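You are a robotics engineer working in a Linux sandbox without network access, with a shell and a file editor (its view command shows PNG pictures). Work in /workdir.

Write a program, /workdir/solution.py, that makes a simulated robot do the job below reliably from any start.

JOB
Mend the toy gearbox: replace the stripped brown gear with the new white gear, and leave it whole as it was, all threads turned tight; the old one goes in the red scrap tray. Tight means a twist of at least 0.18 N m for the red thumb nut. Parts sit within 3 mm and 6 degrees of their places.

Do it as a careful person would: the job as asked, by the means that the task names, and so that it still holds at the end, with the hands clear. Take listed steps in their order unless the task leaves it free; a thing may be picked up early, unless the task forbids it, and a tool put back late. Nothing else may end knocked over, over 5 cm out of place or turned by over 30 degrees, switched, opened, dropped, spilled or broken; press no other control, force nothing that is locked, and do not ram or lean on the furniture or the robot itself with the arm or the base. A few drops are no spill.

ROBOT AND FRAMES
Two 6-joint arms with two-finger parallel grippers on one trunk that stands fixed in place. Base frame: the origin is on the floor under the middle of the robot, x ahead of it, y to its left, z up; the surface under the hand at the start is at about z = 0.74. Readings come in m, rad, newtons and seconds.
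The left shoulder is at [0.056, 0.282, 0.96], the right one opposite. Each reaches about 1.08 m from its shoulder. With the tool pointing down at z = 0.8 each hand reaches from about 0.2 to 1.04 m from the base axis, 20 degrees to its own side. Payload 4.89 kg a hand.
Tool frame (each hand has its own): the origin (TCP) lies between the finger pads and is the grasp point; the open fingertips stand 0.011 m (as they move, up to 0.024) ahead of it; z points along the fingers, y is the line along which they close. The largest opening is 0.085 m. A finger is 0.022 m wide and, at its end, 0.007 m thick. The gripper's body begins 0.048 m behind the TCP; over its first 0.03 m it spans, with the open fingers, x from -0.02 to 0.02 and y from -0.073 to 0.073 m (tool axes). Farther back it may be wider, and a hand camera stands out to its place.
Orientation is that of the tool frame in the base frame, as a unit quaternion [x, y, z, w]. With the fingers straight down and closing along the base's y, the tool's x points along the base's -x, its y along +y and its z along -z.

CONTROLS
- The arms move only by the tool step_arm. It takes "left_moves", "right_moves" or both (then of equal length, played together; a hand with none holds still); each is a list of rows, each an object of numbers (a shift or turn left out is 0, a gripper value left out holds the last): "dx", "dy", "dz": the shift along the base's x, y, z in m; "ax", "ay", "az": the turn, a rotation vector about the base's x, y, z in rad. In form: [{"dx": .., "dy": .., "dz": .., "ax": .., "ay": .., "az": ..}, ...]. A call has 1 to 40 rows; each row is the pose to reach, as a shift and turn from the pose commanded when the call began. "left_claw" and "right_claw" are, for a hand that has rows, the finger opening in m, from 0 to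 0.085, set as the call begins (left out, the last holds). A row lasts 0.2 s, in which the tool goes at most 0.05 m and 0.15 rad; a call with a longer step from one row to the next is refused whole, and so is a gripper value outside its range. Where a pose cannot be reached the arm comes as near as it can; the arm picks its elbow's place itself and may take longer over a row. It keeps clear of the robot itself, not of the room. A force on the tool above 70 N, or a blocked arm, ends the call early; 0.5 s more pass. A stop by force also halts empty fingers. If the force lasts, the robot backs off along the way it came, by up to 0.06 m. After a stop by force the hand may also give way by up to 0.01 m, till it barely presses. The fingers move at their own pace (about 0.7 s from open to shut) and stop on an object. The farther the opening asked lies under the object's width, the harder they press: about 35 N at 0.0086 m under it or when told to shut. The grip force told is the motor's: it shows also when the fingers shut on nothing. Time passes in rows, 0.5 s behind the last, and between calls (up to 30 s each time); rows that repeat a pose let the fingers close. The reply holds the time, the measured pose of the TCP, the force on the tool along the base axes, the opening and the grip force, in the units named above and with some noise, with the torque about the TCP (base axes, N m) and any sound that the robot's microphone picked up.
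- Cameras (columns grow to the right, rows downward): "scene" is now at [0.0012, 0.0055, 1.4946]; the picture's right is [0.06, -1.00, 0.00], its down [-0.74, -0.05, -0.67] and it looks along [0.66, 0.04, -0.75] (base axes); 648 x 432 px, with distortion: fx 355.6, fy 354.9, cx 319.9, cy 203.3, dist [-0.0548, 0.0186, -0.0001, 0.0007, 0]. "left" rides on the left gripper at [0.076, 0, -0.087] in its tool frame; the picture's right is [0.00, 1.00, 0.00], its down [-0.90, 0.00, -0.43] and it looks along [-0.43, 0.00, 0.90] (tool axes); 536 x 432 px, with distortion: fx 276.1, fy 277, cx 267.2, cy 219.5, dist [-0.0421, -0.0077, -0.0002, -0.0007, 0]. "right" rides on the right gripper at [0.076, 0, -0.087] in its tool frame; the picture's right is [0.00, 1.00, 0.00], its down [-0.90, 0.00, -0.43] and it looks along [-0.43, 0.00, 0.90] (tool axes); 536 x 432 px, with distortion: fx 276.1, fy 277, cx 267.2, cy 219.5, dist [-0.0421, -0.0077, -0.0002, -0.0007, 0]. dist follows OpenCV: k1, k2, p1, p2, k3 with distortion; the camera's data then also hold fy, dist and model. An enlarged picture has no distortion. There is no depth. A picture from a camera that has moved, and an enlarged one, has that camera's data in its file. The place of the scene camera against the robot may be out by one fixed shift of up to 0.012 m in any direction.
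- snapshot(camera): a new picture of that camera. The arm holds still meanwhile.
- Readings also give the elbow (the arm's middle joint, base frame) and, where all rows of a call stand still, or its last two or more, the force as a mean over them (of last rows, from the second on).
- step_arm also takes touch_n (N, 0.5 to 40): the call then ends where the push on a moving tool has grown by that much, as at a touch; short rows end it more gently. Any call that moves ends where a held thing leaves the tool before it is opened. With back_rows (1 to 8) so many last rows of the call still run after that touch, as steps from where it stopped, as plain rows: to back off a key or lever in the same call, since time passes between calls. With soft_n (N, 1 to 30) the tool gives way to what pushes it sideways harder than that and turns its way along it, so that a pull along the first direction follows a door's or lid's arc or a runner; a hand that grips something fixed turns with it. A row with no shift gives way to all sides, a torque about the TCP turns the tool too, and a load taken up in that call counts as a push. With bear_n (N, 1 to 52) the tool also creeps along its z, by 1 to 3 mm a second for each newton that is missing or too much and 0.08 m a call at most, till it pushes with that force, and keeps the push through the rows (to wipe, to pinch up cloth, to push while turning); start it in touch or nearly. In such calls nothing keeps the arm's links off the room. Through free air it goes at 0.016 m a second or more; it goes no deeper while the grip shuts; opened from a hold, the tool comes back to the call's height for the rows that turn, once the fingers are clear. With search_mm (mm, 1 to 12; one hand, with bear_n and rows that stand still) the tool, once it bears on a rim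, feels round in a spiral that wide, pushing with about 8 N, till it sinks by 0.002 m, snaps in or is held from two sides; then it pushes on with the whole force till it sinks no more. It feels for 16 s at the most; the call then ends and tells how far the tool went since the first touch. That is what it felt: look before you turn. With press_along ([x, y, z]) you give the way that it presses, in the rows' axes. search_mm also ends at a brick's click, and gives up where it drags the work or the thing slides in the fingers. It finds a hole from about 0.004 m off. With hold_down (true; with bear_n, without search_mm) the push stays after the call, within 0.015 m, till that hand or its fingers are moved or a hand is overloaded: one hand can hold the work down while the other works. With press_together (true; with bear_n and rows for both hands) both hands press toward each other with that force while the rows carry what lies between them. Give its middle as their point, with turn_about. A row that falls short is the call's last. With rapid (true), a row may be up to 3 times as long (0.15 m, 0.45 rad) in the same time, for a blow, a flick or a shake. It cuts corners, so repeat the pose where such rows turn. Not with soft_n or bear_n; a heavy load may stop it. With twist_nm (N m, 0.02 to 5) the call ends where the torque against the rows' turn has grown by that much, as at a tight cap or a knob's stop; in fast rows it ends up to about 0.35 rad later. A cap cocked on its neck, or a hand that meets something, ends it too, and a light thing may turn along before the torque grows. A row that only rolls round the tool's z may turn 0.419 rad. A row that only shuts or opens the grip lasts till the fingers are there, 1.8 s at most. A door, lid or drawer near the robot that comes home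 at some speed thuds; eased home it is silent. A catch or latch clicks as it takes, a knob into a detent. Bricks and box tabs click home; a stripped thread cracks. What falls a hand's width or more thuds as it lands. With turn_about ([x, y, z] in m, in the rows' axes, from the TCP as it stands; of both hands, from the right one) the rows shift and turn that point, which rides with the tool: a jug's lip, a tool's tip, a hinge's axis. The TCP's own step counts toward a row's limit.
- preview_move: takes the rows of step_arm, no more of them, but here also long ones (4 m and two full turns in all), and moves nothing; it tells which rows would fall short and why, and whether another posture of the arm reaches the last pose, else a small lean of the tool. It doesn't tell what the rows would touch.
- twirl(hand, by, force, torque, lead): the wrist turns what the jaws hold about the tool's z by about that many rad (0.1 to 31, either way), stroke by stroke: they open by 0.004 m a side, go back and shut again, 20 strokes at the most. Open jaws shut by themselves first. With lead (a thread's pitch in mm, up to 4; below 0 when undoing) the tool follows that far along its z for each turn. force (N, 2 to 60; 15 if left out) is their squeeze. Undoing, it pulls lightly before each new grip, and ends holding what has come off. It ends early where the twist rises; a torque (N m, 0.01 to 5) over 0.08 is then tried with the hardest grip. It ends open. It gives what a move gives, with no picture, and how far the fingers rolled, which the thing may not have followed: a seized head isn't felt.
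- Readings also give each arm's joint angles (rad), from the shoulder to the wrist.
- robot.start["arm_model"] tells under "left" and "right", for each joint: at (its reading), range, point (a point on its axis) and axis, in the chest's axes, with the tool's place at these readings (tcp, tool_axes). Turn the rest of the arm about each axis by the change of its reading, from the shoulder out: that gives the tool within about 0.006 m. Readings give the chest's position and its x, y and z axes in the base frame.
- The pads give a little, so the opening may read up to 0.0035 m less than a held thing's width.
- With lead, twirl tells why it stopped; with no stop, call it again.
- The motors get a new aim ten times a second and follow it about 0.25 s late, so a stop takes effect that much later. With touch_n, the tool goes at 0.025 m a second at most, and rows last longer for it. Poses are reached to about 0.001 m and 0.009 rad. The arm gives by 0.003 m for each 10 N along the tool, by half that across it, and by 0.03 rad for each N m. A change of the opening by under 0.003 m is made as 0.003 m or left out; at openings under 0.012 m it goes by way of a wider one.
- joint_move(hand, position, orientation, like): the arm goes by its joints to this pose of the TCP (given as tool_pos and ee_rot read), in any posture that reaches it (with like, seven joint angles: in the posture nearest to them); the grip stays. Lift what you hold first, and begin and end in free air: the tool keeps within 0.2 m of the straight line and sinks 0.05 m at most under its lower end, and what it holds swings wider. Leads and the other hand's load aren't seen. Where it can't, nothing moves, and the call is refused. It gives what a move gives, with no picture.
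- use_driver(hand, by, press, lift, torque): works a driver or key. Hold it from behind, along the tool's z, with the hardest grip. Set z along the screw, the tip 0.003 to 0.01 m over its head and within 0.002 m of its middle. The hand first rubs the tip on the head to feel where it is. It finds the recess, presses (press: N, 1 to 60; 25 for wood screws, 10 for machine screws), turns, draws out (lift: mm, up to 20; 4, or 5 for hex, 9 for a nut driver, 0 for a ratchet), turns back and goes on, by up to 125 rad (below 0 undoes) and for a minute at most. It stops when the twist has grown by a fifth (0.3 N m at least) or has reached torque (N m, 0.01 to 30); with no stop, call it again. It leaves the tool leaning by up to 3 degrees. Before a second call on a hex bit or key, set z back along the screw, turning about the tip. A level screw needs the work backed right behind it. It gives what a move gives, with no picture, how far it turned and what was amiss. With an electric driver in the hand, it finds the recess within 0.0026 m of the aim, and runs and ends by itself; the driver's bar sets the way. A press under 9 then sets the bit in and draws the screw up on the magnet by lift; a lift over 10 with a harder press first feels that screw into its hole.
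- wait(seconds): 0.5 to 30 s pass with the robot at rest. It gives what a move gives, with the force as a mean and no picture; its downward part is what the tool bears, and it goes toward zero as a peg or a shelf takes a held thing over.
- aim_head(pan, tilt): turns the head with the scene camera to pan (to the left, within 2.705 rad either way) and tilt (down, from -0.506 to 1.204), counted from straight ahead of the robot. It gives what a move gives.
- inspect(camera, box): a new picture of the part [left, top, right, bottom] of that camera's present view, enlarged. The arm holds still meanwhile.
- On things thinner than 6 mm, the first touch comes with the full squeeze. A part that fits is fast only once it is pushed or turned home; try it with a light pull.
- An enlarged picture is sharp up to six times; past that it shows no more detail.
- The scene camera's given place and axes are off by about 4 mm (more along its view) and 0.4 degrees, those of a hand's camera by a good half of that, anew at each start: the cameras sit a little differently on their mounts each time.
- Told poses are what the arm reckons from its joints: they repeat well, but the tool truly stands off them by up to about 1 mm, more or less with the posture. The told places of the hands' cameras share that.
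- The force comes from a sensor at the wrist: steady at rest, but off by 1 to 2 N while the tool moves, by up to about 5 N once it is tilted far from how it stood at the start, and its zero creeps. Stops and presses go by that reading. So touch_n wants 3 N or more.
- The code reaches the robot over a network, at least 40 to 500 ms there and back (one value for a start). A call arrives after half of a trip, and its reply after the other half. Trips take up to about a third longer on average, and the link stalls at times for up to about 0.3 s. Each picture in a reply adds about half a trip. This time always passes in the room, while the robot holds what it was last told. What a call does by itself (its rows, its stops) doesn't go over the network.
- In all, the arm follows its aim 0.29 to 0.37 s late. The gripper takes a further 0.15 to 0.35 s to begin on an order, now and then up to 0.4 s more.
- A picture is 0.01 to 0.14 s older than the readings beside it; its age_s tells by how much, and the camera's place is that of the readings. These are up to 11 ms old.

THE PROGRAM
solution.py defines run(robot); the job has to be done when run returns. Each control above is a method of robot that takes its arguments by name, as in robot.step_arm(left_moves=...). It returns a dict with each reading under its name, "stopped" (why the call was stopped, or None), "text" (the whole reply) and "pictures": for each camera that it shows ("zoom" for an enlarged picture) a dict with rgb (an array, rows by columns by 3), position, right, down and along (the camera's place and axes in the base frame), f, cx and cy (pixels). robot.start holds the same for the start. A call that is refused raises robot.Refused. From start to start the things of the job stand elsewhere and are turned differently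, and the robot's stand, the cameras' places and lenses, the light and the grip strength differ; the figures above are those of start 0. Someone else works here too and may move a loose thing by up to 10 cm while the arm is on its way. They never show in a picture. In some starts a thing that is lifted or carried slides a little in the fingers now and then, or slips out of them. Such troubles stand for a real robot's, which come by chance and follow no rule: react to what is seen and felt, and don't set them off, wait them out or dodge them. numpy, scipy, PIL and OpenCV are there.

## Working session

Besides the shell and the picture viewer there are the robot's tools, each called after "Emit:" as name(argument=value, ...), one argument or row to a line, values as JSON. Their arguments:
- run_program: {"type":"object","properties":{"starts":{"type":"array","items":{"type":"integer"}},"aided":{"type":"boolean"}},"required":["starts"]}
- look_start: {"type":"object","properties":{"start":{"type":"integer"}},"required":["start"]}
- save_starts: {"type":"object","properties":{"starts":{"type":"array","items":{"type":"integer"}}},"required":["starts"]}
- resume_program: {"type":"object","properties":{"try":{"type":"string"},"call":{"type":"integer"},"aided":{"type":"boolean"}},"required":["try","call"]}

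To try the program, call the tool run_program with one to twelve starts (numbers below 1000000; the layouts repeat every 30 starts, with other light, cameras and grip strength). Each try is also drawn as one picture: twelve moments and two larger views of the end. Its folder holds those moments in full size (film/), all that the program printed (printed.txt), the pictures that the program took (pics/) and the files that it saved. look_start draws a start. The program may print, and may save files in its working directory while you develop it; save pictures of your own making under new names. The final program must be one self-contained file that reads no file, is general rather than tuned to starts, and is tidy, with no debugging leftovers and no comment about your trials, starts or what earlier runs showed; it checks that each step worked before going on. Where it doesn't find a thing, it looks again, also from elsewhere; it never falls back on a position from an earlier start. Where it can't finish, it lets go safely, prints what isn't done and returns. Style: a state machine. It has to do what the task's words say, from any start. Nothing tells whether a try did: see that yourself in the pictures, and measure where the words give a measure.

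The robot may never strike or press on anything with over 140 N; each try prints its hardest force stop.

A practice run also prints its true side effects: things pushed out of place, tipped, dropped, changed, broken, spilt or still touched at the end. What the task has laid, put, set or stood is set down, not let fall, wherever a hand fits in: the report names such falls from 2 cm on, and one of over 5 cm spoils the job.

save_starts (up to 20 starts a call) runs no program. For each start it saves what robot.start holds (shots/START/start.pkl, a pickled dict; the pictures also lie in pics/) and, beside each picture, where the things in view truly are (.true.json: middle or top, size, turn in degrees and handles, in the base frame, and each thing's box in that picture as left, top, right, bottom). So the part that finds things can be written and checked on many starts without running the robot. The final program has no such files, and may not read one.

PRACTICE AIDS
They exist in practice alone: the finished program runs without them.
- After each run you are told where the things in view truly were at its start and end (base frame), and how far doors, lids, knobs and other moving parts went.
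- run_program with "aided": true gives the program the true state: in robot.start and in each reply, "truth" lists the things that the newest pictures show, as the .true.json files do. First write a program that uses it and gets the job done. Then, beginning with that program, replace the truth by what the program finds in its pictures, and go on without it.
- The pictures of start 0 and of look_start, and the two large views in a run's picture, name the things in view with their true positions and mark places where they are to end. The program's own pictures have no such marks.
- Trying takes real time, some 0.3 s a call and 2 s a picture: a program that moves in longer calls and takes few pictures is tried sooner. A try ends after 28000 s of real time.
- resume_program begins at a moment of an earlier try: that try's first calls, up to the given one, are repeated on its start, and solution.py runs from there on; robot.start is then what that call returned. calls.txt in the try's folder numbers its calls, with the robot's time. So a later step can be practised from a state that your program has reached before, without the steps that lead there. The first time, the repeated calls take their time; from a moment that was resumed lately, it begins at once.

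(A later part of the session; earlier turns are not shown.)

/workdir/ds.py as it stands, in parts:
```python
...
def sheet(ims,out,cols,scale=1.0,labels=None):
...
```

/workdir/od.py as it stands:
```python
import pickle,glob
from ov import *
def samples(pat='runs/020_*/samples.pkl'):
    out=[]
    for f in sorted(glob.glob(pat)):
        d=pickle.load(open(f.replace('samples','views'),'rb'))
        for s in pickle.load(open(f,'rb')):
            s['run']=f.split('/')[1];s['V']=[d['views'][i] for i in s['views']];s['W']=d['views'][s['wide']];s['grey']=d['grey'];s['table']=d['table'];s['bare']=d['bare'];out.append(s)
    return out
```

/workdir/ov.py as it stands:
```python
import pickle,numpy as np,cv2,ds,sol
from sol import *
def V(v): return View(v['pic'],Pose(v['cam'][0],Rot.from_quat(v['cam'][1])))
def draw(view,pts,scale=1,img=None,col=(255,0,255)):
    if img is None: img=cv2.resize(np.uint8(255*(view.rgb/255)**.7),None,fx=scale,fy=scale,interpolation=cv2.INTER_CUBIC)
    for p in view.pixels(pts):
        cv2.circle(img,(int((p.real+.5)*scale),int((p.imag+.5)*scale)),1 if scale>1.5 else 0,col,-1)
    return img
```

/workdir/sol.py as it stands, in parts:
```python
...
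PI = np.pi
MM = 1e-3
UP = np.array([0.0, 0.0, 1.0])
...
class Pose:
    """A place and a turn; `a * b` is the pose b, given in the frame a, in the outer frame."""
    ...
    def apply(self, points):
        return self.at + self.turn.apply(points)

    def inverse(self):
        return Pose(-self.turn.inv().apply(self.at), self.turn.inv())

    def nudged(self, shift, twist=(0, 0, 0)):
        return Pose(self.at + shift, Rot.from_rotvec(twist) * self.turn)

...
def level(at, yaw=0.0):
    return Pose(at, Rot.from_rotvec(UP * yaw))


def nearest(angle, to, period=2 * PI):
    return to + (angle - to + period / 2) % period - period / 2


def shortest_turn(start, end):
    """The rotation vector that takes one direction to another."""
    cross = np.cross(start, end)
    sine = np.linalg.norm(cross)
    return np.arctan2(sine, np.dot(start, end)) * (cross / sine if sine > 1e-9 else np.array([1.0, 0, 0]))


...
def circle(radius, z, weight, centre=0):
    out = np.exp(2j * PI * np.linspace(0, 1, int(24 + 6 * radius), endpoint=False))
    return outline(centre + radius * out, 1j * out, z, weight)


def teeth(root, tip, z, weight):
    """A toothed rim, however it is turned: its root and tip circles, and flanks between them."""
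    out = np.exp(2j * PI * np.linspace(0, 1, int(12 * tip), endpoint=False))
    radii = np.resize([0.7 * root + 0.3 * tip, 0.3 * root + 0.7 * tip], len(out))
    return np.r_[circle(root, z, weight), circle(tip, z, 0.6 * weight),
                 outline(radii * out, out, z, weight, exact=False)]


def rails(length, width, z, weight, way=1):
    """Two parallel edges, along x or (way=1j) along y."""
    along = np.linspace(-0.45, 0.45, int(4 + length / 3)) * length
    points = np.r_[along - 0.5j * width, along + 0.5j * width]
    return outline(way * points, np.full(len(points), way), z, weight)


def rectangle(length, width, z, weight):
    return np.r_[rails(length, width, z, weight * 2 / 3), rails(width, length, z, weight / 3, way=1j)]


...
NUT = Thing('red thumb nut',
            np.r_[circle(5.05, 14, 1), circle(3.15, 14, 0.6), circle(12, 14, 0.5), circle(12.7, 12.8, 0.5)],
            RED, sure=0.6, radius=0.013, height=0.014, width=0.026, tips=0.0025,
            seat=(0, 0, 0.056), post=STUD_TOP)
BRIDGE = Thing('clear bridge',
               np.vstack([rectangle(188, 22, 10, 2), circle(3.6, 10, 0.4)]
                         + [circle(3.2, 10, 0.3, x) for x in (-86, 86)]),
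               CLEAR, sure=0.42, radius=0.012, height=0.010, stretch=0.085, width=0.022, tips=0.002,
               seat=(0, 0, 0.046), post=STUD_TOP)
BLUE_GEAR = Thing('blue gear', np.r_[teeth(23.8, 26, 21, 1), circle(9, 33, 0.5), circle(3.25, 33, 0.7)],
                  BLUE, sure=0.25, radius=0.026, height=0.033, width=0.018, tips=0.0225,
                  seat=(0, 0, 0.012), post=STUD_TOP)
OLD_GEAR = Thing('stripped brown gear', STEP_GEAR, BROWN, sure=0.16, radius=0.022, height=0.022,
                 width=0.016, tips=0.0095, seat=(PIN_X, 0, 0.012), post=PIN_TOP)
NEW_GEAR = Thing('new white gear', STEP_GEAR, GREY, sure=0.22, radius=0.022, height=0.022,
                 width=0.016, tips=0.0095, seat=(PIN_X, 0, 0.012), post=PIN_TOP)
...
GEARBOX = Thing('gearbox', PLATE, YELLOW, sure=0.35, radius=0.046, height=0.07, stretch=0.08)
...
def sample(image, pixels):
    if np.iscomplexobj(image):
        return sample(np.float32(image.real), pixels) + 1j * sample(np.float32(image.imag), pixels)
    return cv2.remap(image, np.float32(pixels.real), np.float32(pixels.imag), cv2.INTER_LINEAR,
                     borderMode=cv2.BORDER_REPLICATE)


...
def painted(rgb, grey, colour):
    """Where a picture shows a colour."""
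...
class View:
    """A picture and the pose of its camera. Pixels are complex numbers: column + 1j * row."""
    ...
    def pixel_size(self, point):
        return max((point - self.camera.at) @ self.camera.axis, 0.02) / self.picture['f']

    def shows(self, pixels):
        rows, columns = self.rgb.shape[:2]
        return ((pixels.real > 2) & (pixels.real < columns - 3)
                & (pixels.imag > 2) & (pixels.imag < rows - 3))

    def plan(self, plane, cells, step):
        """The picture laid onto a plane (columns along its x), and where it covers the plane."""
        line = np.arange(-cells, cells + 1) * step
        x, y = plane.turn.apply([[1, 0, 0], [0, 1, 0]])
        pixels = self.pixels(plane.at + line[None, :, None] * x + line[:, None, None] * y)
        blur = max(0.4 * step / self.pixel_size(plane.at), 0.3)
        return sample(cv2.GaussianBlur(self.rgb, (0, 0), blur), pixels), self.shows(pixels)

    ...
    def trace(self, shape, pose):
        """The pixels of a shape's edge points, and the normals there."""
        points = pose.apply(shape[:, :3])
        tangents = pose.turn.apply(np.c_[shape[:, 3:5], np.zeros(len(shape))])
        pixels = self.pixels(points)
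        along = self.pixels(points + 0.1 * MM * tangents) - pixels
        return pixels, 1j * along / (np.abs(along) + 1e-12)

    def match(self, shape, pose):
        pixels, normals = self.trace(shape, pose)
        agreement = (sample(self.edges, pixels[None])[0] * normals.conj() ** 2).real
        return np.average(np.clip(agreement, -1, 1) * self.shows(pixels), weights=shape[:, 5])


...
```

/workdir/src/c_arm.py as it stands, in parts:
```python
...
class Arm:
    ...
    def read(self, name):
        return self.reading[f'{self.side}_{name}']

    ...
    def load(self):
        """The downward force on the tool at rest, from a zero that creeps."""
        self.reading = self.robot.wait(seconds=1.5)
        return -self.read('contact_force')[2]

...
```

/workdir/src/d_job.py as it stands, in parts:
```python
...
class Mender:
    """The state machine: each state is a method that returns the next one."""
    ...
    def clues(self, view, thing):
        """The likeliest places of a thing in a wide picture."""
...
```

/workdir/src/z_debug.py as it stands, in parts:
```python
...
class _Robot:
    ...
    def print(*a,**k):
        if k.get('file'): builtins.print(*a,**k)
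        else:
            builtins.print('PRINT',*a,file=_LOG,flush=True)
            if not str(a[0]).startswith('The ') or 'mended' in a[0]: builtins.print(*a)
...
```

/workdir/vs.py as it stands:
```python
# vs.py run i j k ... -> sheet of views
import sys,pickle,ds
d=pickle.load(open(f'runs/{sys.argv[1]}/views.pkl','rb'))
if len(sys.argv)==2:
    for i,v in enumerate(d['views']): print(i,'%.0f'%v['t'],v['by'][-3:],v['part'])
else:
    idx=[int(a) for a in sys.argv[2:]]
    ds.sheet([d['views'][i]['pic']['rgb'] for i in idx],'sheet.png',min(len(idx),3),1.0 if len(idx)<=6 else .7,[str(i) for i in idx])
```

View /workdir/sheet.png

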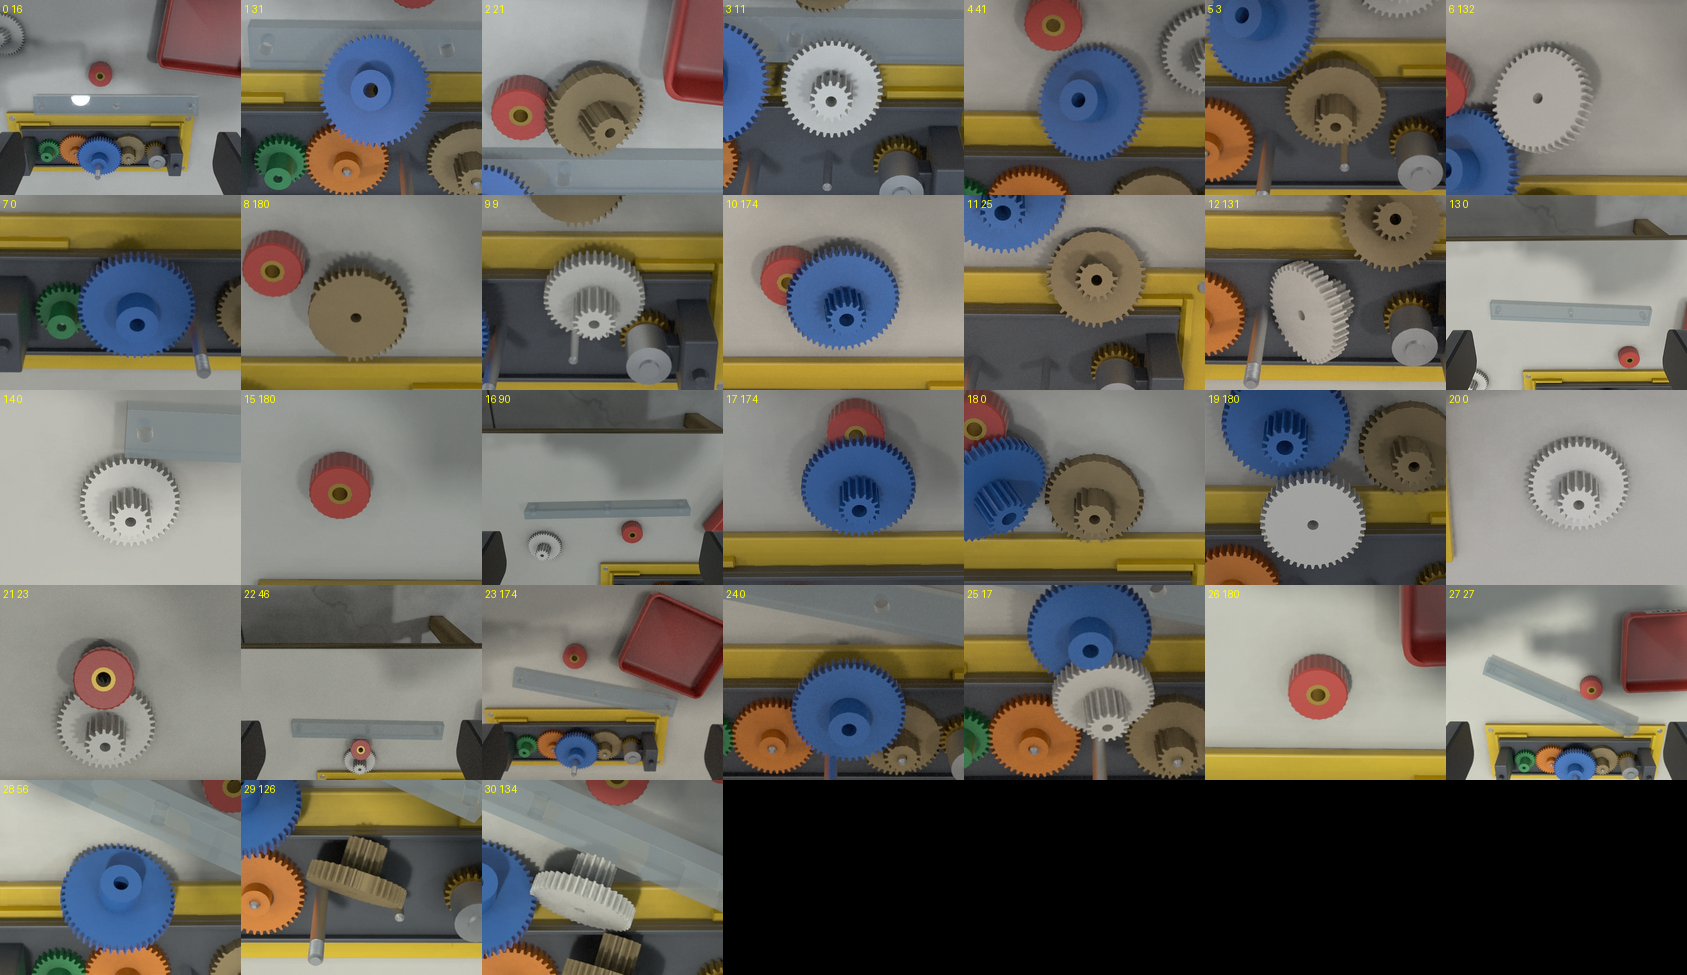

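```bash
cd /workdir && cat > gp.py <<'EOF'
from od import *
import time
from scipy import fft
def both(f,*a,z,w): return np.r_[f(*a,z[0],w[0]),f(*a,z[1],w[1])]
BODY={NUT:np.r_[circle(5.05,14,.7),circle(3.15,14,.4),circle(12,14,.6),circle(12.7,12.8,.6),circle(5.05,0,.7),circle(3.15,0,.4),circle(12.7,0,1.2)],
 BRIDGE:np.vstack([rectangle(188,22,z,2) for z in (0,10)]+[circle(r,z,.3,x) for z in (0,10) for x,r in ((-86,3.2),(0,3.6),(86,3.2))]),
 BLUE_GEAR:np.r_[teeth(23.8,26,21,1),teeth(23.8,26,15,1),circle(9,33,.5),circle(3.25,33,.6),teeth(6.8,9,0,.4),circle(3.25,0,.6)],
 NEW_GEAR:np.r_[teeth(19.8,22,7,1),teeth(19.8,22,0,1),teeth(6.8,9,22,.4),circle(2.25,22,.6),circle(2.25,0,.6)]}
BODY[OLD_GEAR]=BODY[NEW_GEAR]
DRUMS={NUT:[(12.5,0,13),(11.8,0,14)],BRIDGE:[(11,0,10)],BLUE_GEAR:[(25.7,15,21),(8.7,0,33)],NEW_GEAR:[(21.7,0,7),(8.7,0,22)]}
DRUMS[OLD_GEAR]=DRUMS[NEW_GEAR]
def showing(thing,pose,view):
    rows=BODY[thing]
    way=pose.inverse().apply(view.camera.at); way/=np.linalg.norm(way)
    x,y,z=rows[:,:3].T[...,None]+way[:,None,None]*np.geomspace(1.5*MM,.05,16)
    r=np.hypot(np.maximum(np.abs(x)-thing.stretch,0),y)
    hidden=np.any([(r<radius*MM)&(z>low*MM)&(z<high*MM) for radius,low,high in DRUMS[thing]],axis=(0,2))
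    return rows[~hidden]
def facing(self,point,cells,step):
    camera=self.camera.nudged(0,shortest_turn(self.camera.axis,point-self.camera.at))
    image,_=self.plan(Pose(point,camera.turn),cells,step)
    return View(dict(rgb=image,f=np.linalg.norm(point-camera.at)/step,cx=cells,cy=cells),camera)
def attitudes(thing,yaw):
    if thing.stretch:
        return [Rot.from_euler('xyz',[r,p,yaw+y]) for r in np.arange(0,PI,PI/8) for p in np.arange(-.3,.31,.1) for y in np.arange(-.15,.16,.025)]
    k=np.arange(700)+.5
    return list(Rot.from_euler('yz',np.c_[np.arccos(1-2*k/700),2.39996*k]))
def search(views,thing,clue,grey,count=6):
    step,span=(1.6 if thing.stretch else 1.2)*MM,0.024
    cells=int((thing.radius+thing.stretch+span+.012)/step)
    line=np.arange(-span,span,step)
    grid=clue.at+np.stack(np.meshgrid(line,line,line),-1).reshape(-1,3)
    size=fft.next_fast_len(2*cells+1); prepared=[]
    for view in views:
        small=facing(view,clue.at,cells,step)
        near=cv2.dilate(np.float32(painted(small.rgb,grey,thing.colour)),np.ones((3,3)))
        field=small.edges/np.maximum(1,np.abs(small.edges))*(0.25+0.75*near if thing is not BRIDGE else 1)
        px=small.pixels(grid)-cells*(1+1j)
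        prepared.append((small,fft.fft2(np.complex64(field),(size,size)),(np.int32(np.round(px.imag))%size)*size+np.int32(np.round(px.real))%size))
    found=[]
    for turn in attitudes(thing,clue.yaw):
        pose=Pose(clue.at,turn)*Pose(-thing.height/2*UP); total=0
        for small,spectrum,index in prepared:
            rows=showing(thing,pose,small); rows=rows[rows[:,6]>0]
            pixels,normals=small.trace(rows,pose)
            stencil=np.zeros((size,size),np.complex64)
            np.add.at(stencil,(np.int32(pixels.imag+.5),np.int32(pixels.real+.5)),rows[:,5]/rows[:,5].sum()*normals**2)
            total=total+fft.ifft2(spectrum*fft.fft2(stencil).conj()).real.ravel()[index]
        k=total.argmax(); found.append((total[k]/len(views),pose.nudged(grid[k]-clue.at)))
    found.sort(key=lambda f:-f[0]); out=[]
    for f in found:
        if all(np.linalg.norm(f[1].axis-o[1].axis)>.35 or np.linalg.norm(f[1].at-o[1].at)>.012 for o in out): out.append(f)
        if len(out)==count: break
    return out
def fit2(views, shapes, guess, spread, window):
    steps = np.linspace(-2.5, 2.5, 21)
    stiffness = (np.array(spread) + 1e-7) ** -2
    change = np.zeros(6)
    def posed(c): return guess.nudged(c[:3], c[3:])
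    for width in np.geomspace(window, 0.2 * MM, 10):
        matrix, vector = np.diag(stiffness), -change * stiffness
        for view,shape in zip(views,shapes):
            rows = shape[shape[:, 6] > 0]
            weights = 60 * rows[:, 5] / rows[:, 5].sum()
            pixels, normals = view.trace(rows, posed(change))
            reach = max(width / view.pixel_size(guess.at), 1.2)
            field = sample(view.edges, pixels[:, None] + normals[:, None] * steps * reach)
            pull = np.maximum((field * normals.conj()[:, None] ** 2).real, 0) ** 3 * np.exp(-steps ** 2 / 2)
            total = pull.sum(1) + 1e-9
            trust = view.shows(pixels) * weights * total / (total + 1) / (0.3 * reach) ** 2
            moved = np.array([view.pixels(posed(change + d).apply(rows[:, :3])) for d in 1e-5 * np.eye(6)])
            slopes = ((moved - pixels) * normals.conj()).real / 1e-5
            matrix += slopes * trust @ slopes.T
            vector += slopes * trust @ (pull @ steps / total * reach)
        change += np.linalg.solve(matrix, vector)
    return np.mean([view.match(shape, posed(change)) for view,shape in zip(views,shapes)]), posed(change)
def refine(views,thing,pose):
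    for w in (1.6*MM,.8*MM):
        m,pose=fit2(views,[showing(thing,pose,v) for v in views],pose,(3*MM,)*3+(.2,)*3,w)
    return m,pose
TH={t.name:t for t in (NUT,BRIDGE,BLUE_GEAR,OLD_GEAR,NEW_GEAR)}
def one(s):
    th=TH[s['part']];views=[V(v) for v in s['V']];t0=time.time()
    c=search(views,th,level(s['clue'],np.radians(s['truth']['yaw'])+.06),s['grey'])
    t1=time.time();r=[refine(views,th,p)+(v,k) for k,(v,p) in enumerate(c)];r.sort(key=lambda x:-x[0])
    m,p,v,k=r[0];e=(p.apply(UP*th.height/2)-s['truth']['centre'])*1e3
    sec=[x[0] for x in r if np.linalg.norm(x[1].axis-p.axis)>.2]
    return p,'%-8s m %.2f (2nd %.2f) coarse %.2f rank %d tilt %5.1f/%3d err %s  %.1f+%.1fs'%(th.name[:8],m,sec[0] if sec else 0,v,k,np.degrees(p.tilt),s['truth']['tilt'],np.round(e,1),t1-t0,time.time()-t1)
if __name__=='__main__':
    from multiprocessing import Pool
    S=samples()
    R=Pool(2).map(one,S)
    for i,r in enumerate(R): print(i,r[1])
    pickle.dump([(r[0].at,r[0].turn.as_quat()) for r in R],open('gp.pkl','wb'))
EOF
OMP_NUM_THREADS=1 python3 gp.py
```

```text
0 clear br m 0.75 (2nd 0.73) coarse 0.59 rank 3 tilt 116.7/ 16 err [ 28.7 -21.7 -15.2]  1.2+0.3s
1 blue gea m 0.48 (2nd 0.23) coarse 0.74 rank 0 tilt  31.2/ 31 err [ 0.2  0.2 -0.3]  1.7+0.4s
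2 stripped m 0.35 (2nd 0.20) coarse 0.65 rank 0 tilt  21.3/ 21 err [0.2 0.1 0.1]  1.5+0.3s
3 new whit m 0.25 (2nd 0.14) coarse 0.68 rank 0 tilt  11.8/ 11 err [ 0.6 -0.6  0.2]  1.5+0.3s
4 blue gea m 0.47 (2nd 0.22) coarse 0.48 rank 2 tilt  41.3/ 41 err [0.  0.1 0.8]  1.7+0.3s
5 stripped m 0.37 (2nd 0.30) coarse 0.35 rank 5 tilt  70.2/  3 err [-28.   20.7  15. ]  1.5+0.3s
6 new whit m 0.42 (2nd 0.20) coarse 0.58 rank 2 tilt 132.2/132 err [-0.6 -0.3  0.4]  1.6+0.3s
7 blue gea m 0.40 (2nd 0.18) coarse 0.69 rank 0 tilt   0.4/  0 err [-0.9 -0.8  0.1]  1.7+0.3s
8 stripped m 0.41 (2nd 0.00) coarse 0.68 rank 0 tilt 179.4/180 err [-0.3 -1.2 -0.9]  1.6+0.3s
9 new whit m 0.50 (2nd 0.42) coarse 0.51 rank 3 tilt  75.5/  9 err [-21.9  27.5 -13. ]  1.6+0.3s
10 blue gea m 0.33 (2nd 0.16) coarse 0.73 rank 0 tilt 174.3/174 err [ 0.5 -0.3 -0. ]  1.8+0.4s
11 stripped m 0.46 (2nd 0.38) coarse 0.62 rank 0 tilt 112.6/ 25 err [  1.  -26.9  17.1]  1.6+0.4s
12 new whit m 0.58 (2nd 0.39) coarse 0.40 rank 5 tilt 106.7/131 err [-23.2 -19.1 -15.1]  1.5+0.3s
13 clear br m 0.75 (2nd 0.57) coarse 0.50 rank 3 tilt   0.4/  0 err [ 0.5 -0.2  0.5]  1.2+0.3s
14 new whit m 0.44 (2nd 0.38) coarse 0.55 rank 1 tilt 105.2/  0 err [-27.9  19.7 -21.7]  1.5+0.3s
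15 red thum m 0.64 (2nd 0.59) coarse 0.67 rank 5 tilt 174.8/180 err [-0.4 -0.2  0. ]  0.9+0.3s
16 clear br m 0.67 (2nd 0.62) coarse 0.53 rank 4 tilt  90.0/ 90 err [-0.1  0.1 -0.6]  1.3+0.3s
17 blue gea m 0.39 (2nd 0.15) coarse 0.66 rank 1 tilt 174.3/174 err [0.7 0.2 1.2]  1.7+0.4s
18 stripped m 0.47 (2nd 0.44) coarse 0.59 rank 2 tilt  63.4/  0 err [  9.2 -12.   32.2]  1.5+0.3s
19 new whit m 0.37 (2nd 0.00) coarse 0.63 rank 2 tilt 179.4/180 err [ 0.6 -0.1  0.8]  1.5+0.3s
20 new whit m 0.26 (2nd 0.18) coarse 0.69 rank 0 tilt   0.1/  0 err [-0.9  0.3  0.8]  1.6+0.3s
21 red thum m 0.86 (2nd 0.84) coarse 0.68 rank 2 tilt 157.8/ 23 err [-0.5  0.3  0.2]  0.9+0.3s
22 clear br m 0.38 (2nd 0.18) coarse 0.32 rank 3 tilt 125.3/ 46 err [ 25.3 -18.7 -57.2]  1.3+0.3s
23 clear br m 0.62 (2nd 0.57) coarse 0.56 rank 2 tilt   7.5/174 err [-0.1  0.6  0. ]  1.3+0.3s
24 blue gea m 0.43 (2nd 0.17) coarse 0.69 rank 0 tilt   0.4/  0 err [0.  0.3 0.4]  1.7+0.3s
25 new whit m 0.36 (2nd 0.21) coarse 0.59 rank 0 tilt  16.5/ 17 err [-0.6  1.1  0.8]  1.5+0.3s
26 red thum m 0.72 (2nd 0.70) coarse 0.82 rank 0 tilt   1.5/180 err [-0.7  0.1  2.5]  1.0+0.3s
27 clear br m 0.61 (2nd 0.58) coarse 0.43 rank 5 tilt 152.9/ 27 err [-0.9 -0.   2.3]  1.3+0.3s
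28 blue gea m 0.43 (2nd 0.17) coarse 0.43 rank 2 tilt  56.6/ 56 err [ 0.2 -0.3  1.9]  1.8+0.4s
29 stripped m 0.31 (2nd 0.23) coarse 0.36 rank 5 tilt  69.7/126 err [-15.4  26.7  19.1]  1.5+0.3s
30 new whit m 0.47 (2nd 0.40) coarse 0.47 rank 1 tilt 114.0/134 err [-0.2 22.3 23.4]  1.5+0.3s
```

```bash
cd /workdir && python3 - <<'EOF'
s=open('gp.py').read()
s=s.replace("BRIDGE:np.vstack([rectangle(188,22,z,2) for z in (0,10)]+[circle(r,z,.3,x)","BRIDGE:np.vstack([np.r_[rails(188,22,z,1),rails(22,188,z,.8,1j)] for z in (0,10)]+[circle(r,z,.3,x)")
s=s.replace("def facing(","""def openness(thing,pose,view):
    way=view.camera.at-pose.at
    return 1.0 if thing.stretch else min(1.0,0.3+abs(way@pose.axis)/np.linalg.norm(way))
def facing(""")
s=s.replace("rows[:,5]/rows[:,5].sum()*normals**2)","openness(thing,pose,small)*rows[:,5]/rows[:,5].sum()*normals**2)")
s=s.replace("""    return m,pose
TH""","""    ms=[];ts=[]
    for v in views:
        rows=showing(thing,pose,v)
        ms.append(v.match(rows,pose)*openness(thing,pose,v))
        inside=v.pixels(pose.apply((BODY[thing][:,:3]-UP*thing.height/2)*.75+UP*thing.height/2))
        ts.append((sample(np.float32(painted(v.rgb,grey,thing.colour)),inside[None])*v.shows(inside)).mean())
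    return np.mean(ms)*(.5+.5*np.mean(ts)),pose,np.mean(ts)
TH""").replace("def refine(views,thing,pose)","def refine(views,thing,pose,grey)").replace("refine(views,th,p)","refine(views,th,p,s['grey'])").replace("m,p,v,k=r[0]","m,p,tint,v,k=r[0]").replace("m %.2f (2nd","m %.2f t %.2f (2nd").replace("th.name[:8],m,","th.name[:8],m,tint,")
open('gp.py','w').write(s)
EOF
OMP_NUM_THREADS=1 python3 gp.py
```

```text
0 clear br m 0.67 t 0.91 (2nd 0.38) coarse 0.53 rank 5 tilt  21.6/ 16 err [ 1.2 -0.2 -0.7]  1.3+0.6s
1 blue gea m 0.48 t 0.98 (2nd 0.23) coarse 0.74 rank 0 tilt  31.2/ 31 err [ 0.2  0.2 -0.3]  1.9+0.6s
2 stripped m 0.35 t 0.99 (2nd 0.20) coarse 0.65 rank 0 tilt  21.3/ 21 err [0.2 0.1 0.1]  1.7+0.6s
3 new whit m 0.25 t 1.00 (2nd 0.14) coarse 0.68 rank 0 tilt  11.8/ 11 err [ 0.6 -0.6  0.2]  1.6+0.6s
4 blue gea m 0.47 t 0.99 (2nd 0.22) coarse 0.48 rank 2 tilt  41.3/ 41 err [0.  0.1 0.8]  1.8+0.6s
5 stripped m 0.30 t 0.99 (2nd 0.18) coarse 0.57 rank 0 tilt   3.2/  3 err [-0.  -0.1  0.9]  1.6+0.6s
6 new whit m 0.40 t 1.00 (2nd 0.19) coarse 0.57 rank 2 tilt 132.2/132 err [-0.6 -0.3  0.4]  1.6+0.6s
7 blue gea m 0.40 t 1.00 (2nd 0.18) coarse 0.42 rank 5 tilt   0.3/  0 err [-0.9 -0.8  0.1]  1.7+0.6s
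8 stripped m 0.40 t 0.97 (2nd 0.00) coarse 0.68 rank 0 tilt 179.4/180 err [-0.3 -1.2 -0.9]  1.7+0.6s
9 new whit m 0.35 t 1.00 (2nd 0.21) coarse 0.65 rank 0 tilt   9.0/  9 err [-0.1 -0.8 -0.5]  1.7+0.6s
10 blue gea m 0.33 t 1.00 (2nd 0.16) coarse 0.73 rank 0 tilt 174.3/174 err [ 0.5 -0.3 -0. ]  1.9+0.6s
11 stripped m 0.23 t 0.98 (2nd 0.14) coarse 0.54 rank 0 tilt  24.8/ 25 err [ 0.5 -0.3  0.2]  1.7+0.6s
12 new whit m 0.12 t 0.99 (2nd 0.10) coarse 0.35 rank 5 tilt 137.8/131 err [ 2.4 -1.4 -0.5]  1.6+0.6s
13 clear br m 0.73 t 0.99 (2nd 0.54) coarse 0.47 rank 4 tilt   0.4/  0 err [ 0.6 -0.2  0.4]  1.2+0.5s
14 new whit m 0.38 t 1.00 (2nd 0.24) coarse 0.64 rank 0 tilt   0.3/  0 err [ 1.  -0.2  0.7]  1.6+0.6s
15 red thum m 0.54 t 0.71 (2nd 0.50) coarse 0.67 rank 5 tilt 174.8/180 err [-0.4 -0.2  0. ]  1.0+0.5s
16 clear br m 0.54 t 0.99 (2nd 0.00) coarse 0.58 rank 0 tilt 113.0/ 90 err [ 15.2  -0.2 -27. ]  1.3+0.5s
17 blue gea m 0.39 t 1.00 (2nd 0.15) coarse 0.66 rank 1 tilt 174.3/174 err [0.7 0.2 1.2]  1.8+0.6s
18 stripped m 0.36 t 0.99 (2nd 0.24) coarse 0.57 rank 0 tilt   0.3/  0 err [-0.7  0.1  1.1]  1.7+0.6s
19 new whit m 0.37 t 1.00 (2nd 0.00) coarse 0.63 rank 4 tilt 179.5/180 err [ 0.6 -0.1  0.8]  1.7+0.6s
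20 new whit m 0.26 t 1.00 (2nd 0.18) coarse 0.69 rank 0 tilt   0.1/  0 err [-0.9  0.3  0.8]  1.7+0.6s
21 red thum m 0.71 t 0.65 (2nd 0.70) coarse 0.68 rank 2 tilt 157.8/ 23 err [-0.5  0.3  0.2]  1.0+0.5s
22 clear br m 0.27 t 0.44 (2nd 0.08) coarse 0.44 rank 1 tilt 124.3/ 46 err [ 13.2  16.3 -30.2]  1.3+0.6s
23 clear br m 0.63 t 0.99 (2nd 0.37) coarse 0.51 rank 5 tilt   7.3/174 err [-0.1  0.6  0.1]  1.3+0.5s
24 blue gea m 0.43 t 0.99 (2nd 0.17) coarse 0.69 rank 0 tilt   0.4/  0 err [0.  0.3 0.4]  1.8+0.6s
25 new whit m 0.36 t 1.00 (2nd 0.20) coarse 0.58 rank 0 tilt  16.5/ 17 err [-0.6  1.1  0.8]  1.6+0.6s
26 red thum m 0.62 t 0.71 (2nd 0.60) coarse 0.82 rank 0 tilt   1.5/180 err [-0.7  0.1  2.5]  1.0+0.5s
27 clear br m 0.59 t 0.99 (2nd 0.43) coarse 0.44 rank 4 tilt 152.9/ 27 err [-0.9 -0.1  2.1]  1.4+0.5s
28 blue gea m 0.43 t 0.99 (2nd 0.17) coarse 0.43 rank 2 tilt  56.6/ 56 err [ 0.2 -0.3  1.9]  1.8+0.6s
29 stripped m 0.05 t 0.60 (2nd 0.05) coarse 0.16 rank 4 tilt  58.6/126 err [  2.2   6.2 -11.4]  1.6+0.6s
30 new whit m 0.08 t 0.29 (2nd 0.07) coarse 0.20 rank 5 tilt  65.0/134 err [ 9.8 26.5  4.8]  1.6+0.6s
```

```bash
cd /workdir && python3 - <<'EOF'
from od import *
S=samples()
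ims=[s['V'][k]['pic']['rgb'][110:330,130:390] for s in (S[15],S[26],S[21]) for k in (0,1)]
for run in ('018_start1','018_start6','018_start0'):
    d=pickle.load(open(f'runs/{run}/views.pkl','rb'))
    v=[v for v in d['views'] if v['part']=='red thumb nut' and v['by'][-1]=='recognise'][1]
    ims.append(cv2.resize(v['pic']['rgb'][80:350,110:430],(260,220),interpolation=cv2.INTER_AREA))
ds.sheet([255*(i/255.)**.7 for i in ims],'sheet.png',3,1.5)
EOF
```

```text
(no output)
```

View /workdir/sheet.png

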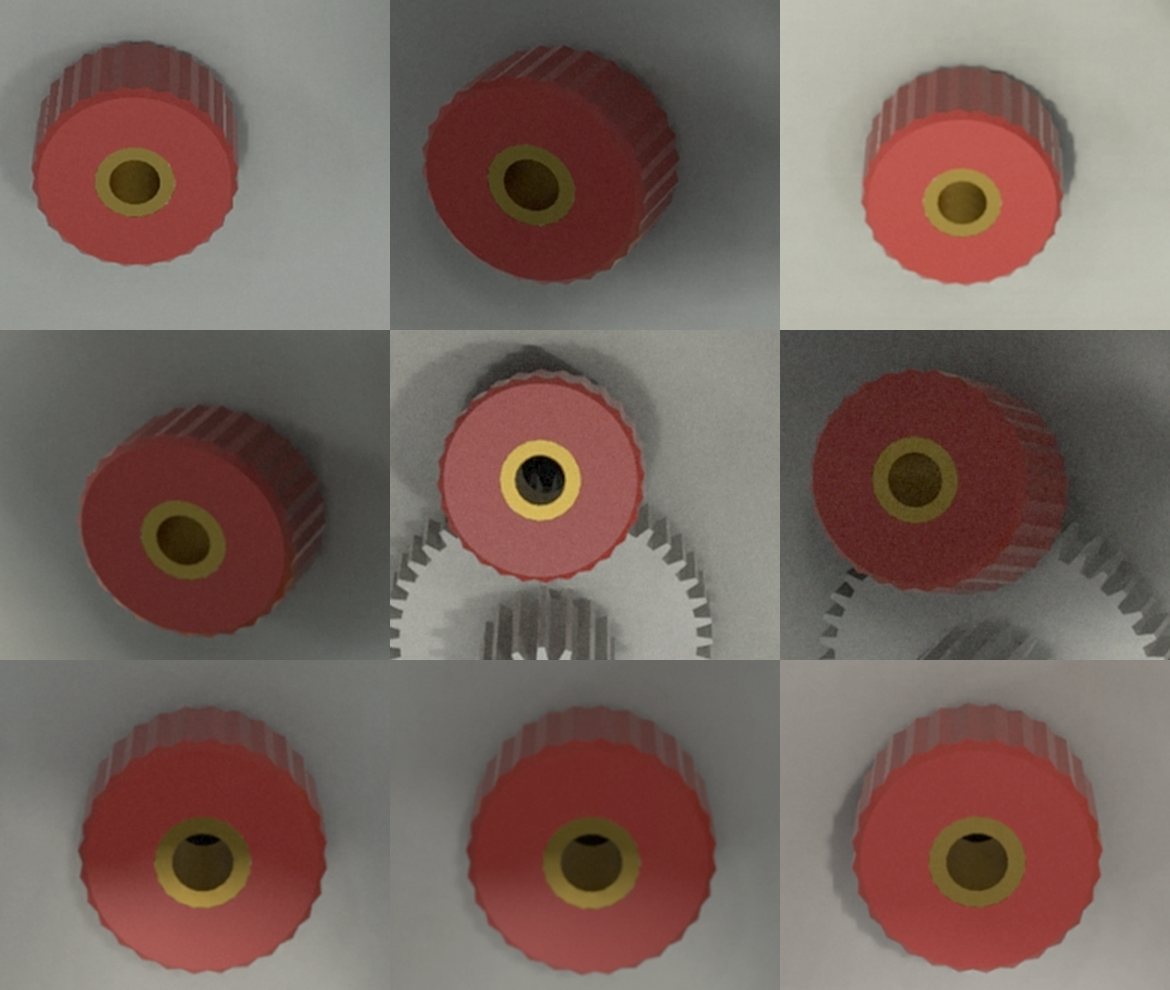

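```bash
cd /workdir && python3 vs.py 018_start5 20 23 27 && cat > cl.py <<'EOF'
from gp import *
def mk(s):
    m=Mender(None); m.grey=s['grey']; m.table=s['table']; m.places[GEARBOX]=level(*s['gearbox']); m.bare=s['bare']; return m
def one(s):
    m=mk(s);th=TH[s['part']]
    c=m.clues(V(s['W']),th)
    return th.name[:8],s['truth']['tilt'],[int(np.linalg.norm((p.at-s['truth']['centre'])[:2])*1e3) for p in c],[int(nearest(np.degrees(p.yaw)-s['truth']['yaw'],0,180)) for p in c] if th.stretch else ''
if __name__=='__main__':
    from multiprocessing import Pool
    for i,r in enumerate(Pool(2).map(one,samples())): print(i,*r,end=' | ')
EOF
OMP_NUM_THREADS=1 python3 cl.py
```

```text
0 clear br 16 [0, 255, 36] [-1, -55, -1] | 1 blue gea 31 [0, 268, 281]  | 2 stripped 21 [2, 141, 303]  | 3 new whit 11 [3, 390, 269]  | 4 blue gea 41 [1, 263, 274]  | 5 stripped 3 [6, 62, 64]  | 6 new whit 132 [9, 407, 296]  | 7 blue gea 0 [8, 372, 33]  | 8 stripped 180 [0, 258, 161]  | 9 new whit 9 [7, 423, 408]  | 10 blue gea 174 [1, 368, 299]  | 11 stripped 25 [1, 230, 100]  | 12 new whit 131 [9, 46, 261]  | 13 clear br 0 [0, 30, 358] [-1, -1, -52] | 14 new whit 0 [1, 451, 349]  | 15 red thum 180 [0, 288, 198]  | 16 clear br 90 [439, 313, 404] [-53, 52, -56] | 17 blue gea 174 [1, 309, 380]  | 18 stripped 0 [0, 103, 520]  | 19 new whit 180 [2, 80, 329]  | 20 new whit 0 [1, 542, 277]  | 21 red thum 23 [2, 296, 163]  | 22 clear br 46 [47, 61, 396] [-1, -1, 56] | 23 clear br 174 [1, 325, 319] [0, 65, -40] | 24 blue gea 0 [6, 347, 38]  | 25 new whit 17 [9, 208, 277]  | 26 red thum 180 [1, 273, 126]  | 27 clear br 27 [2, 334, 46] [-1, -24, -1] | 28 blue gea 56 [2, 203, 292]  | 29 stripped 126 [10, 49, 260]  | 30 new whit 134 [322, 448, 227]  | 
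```

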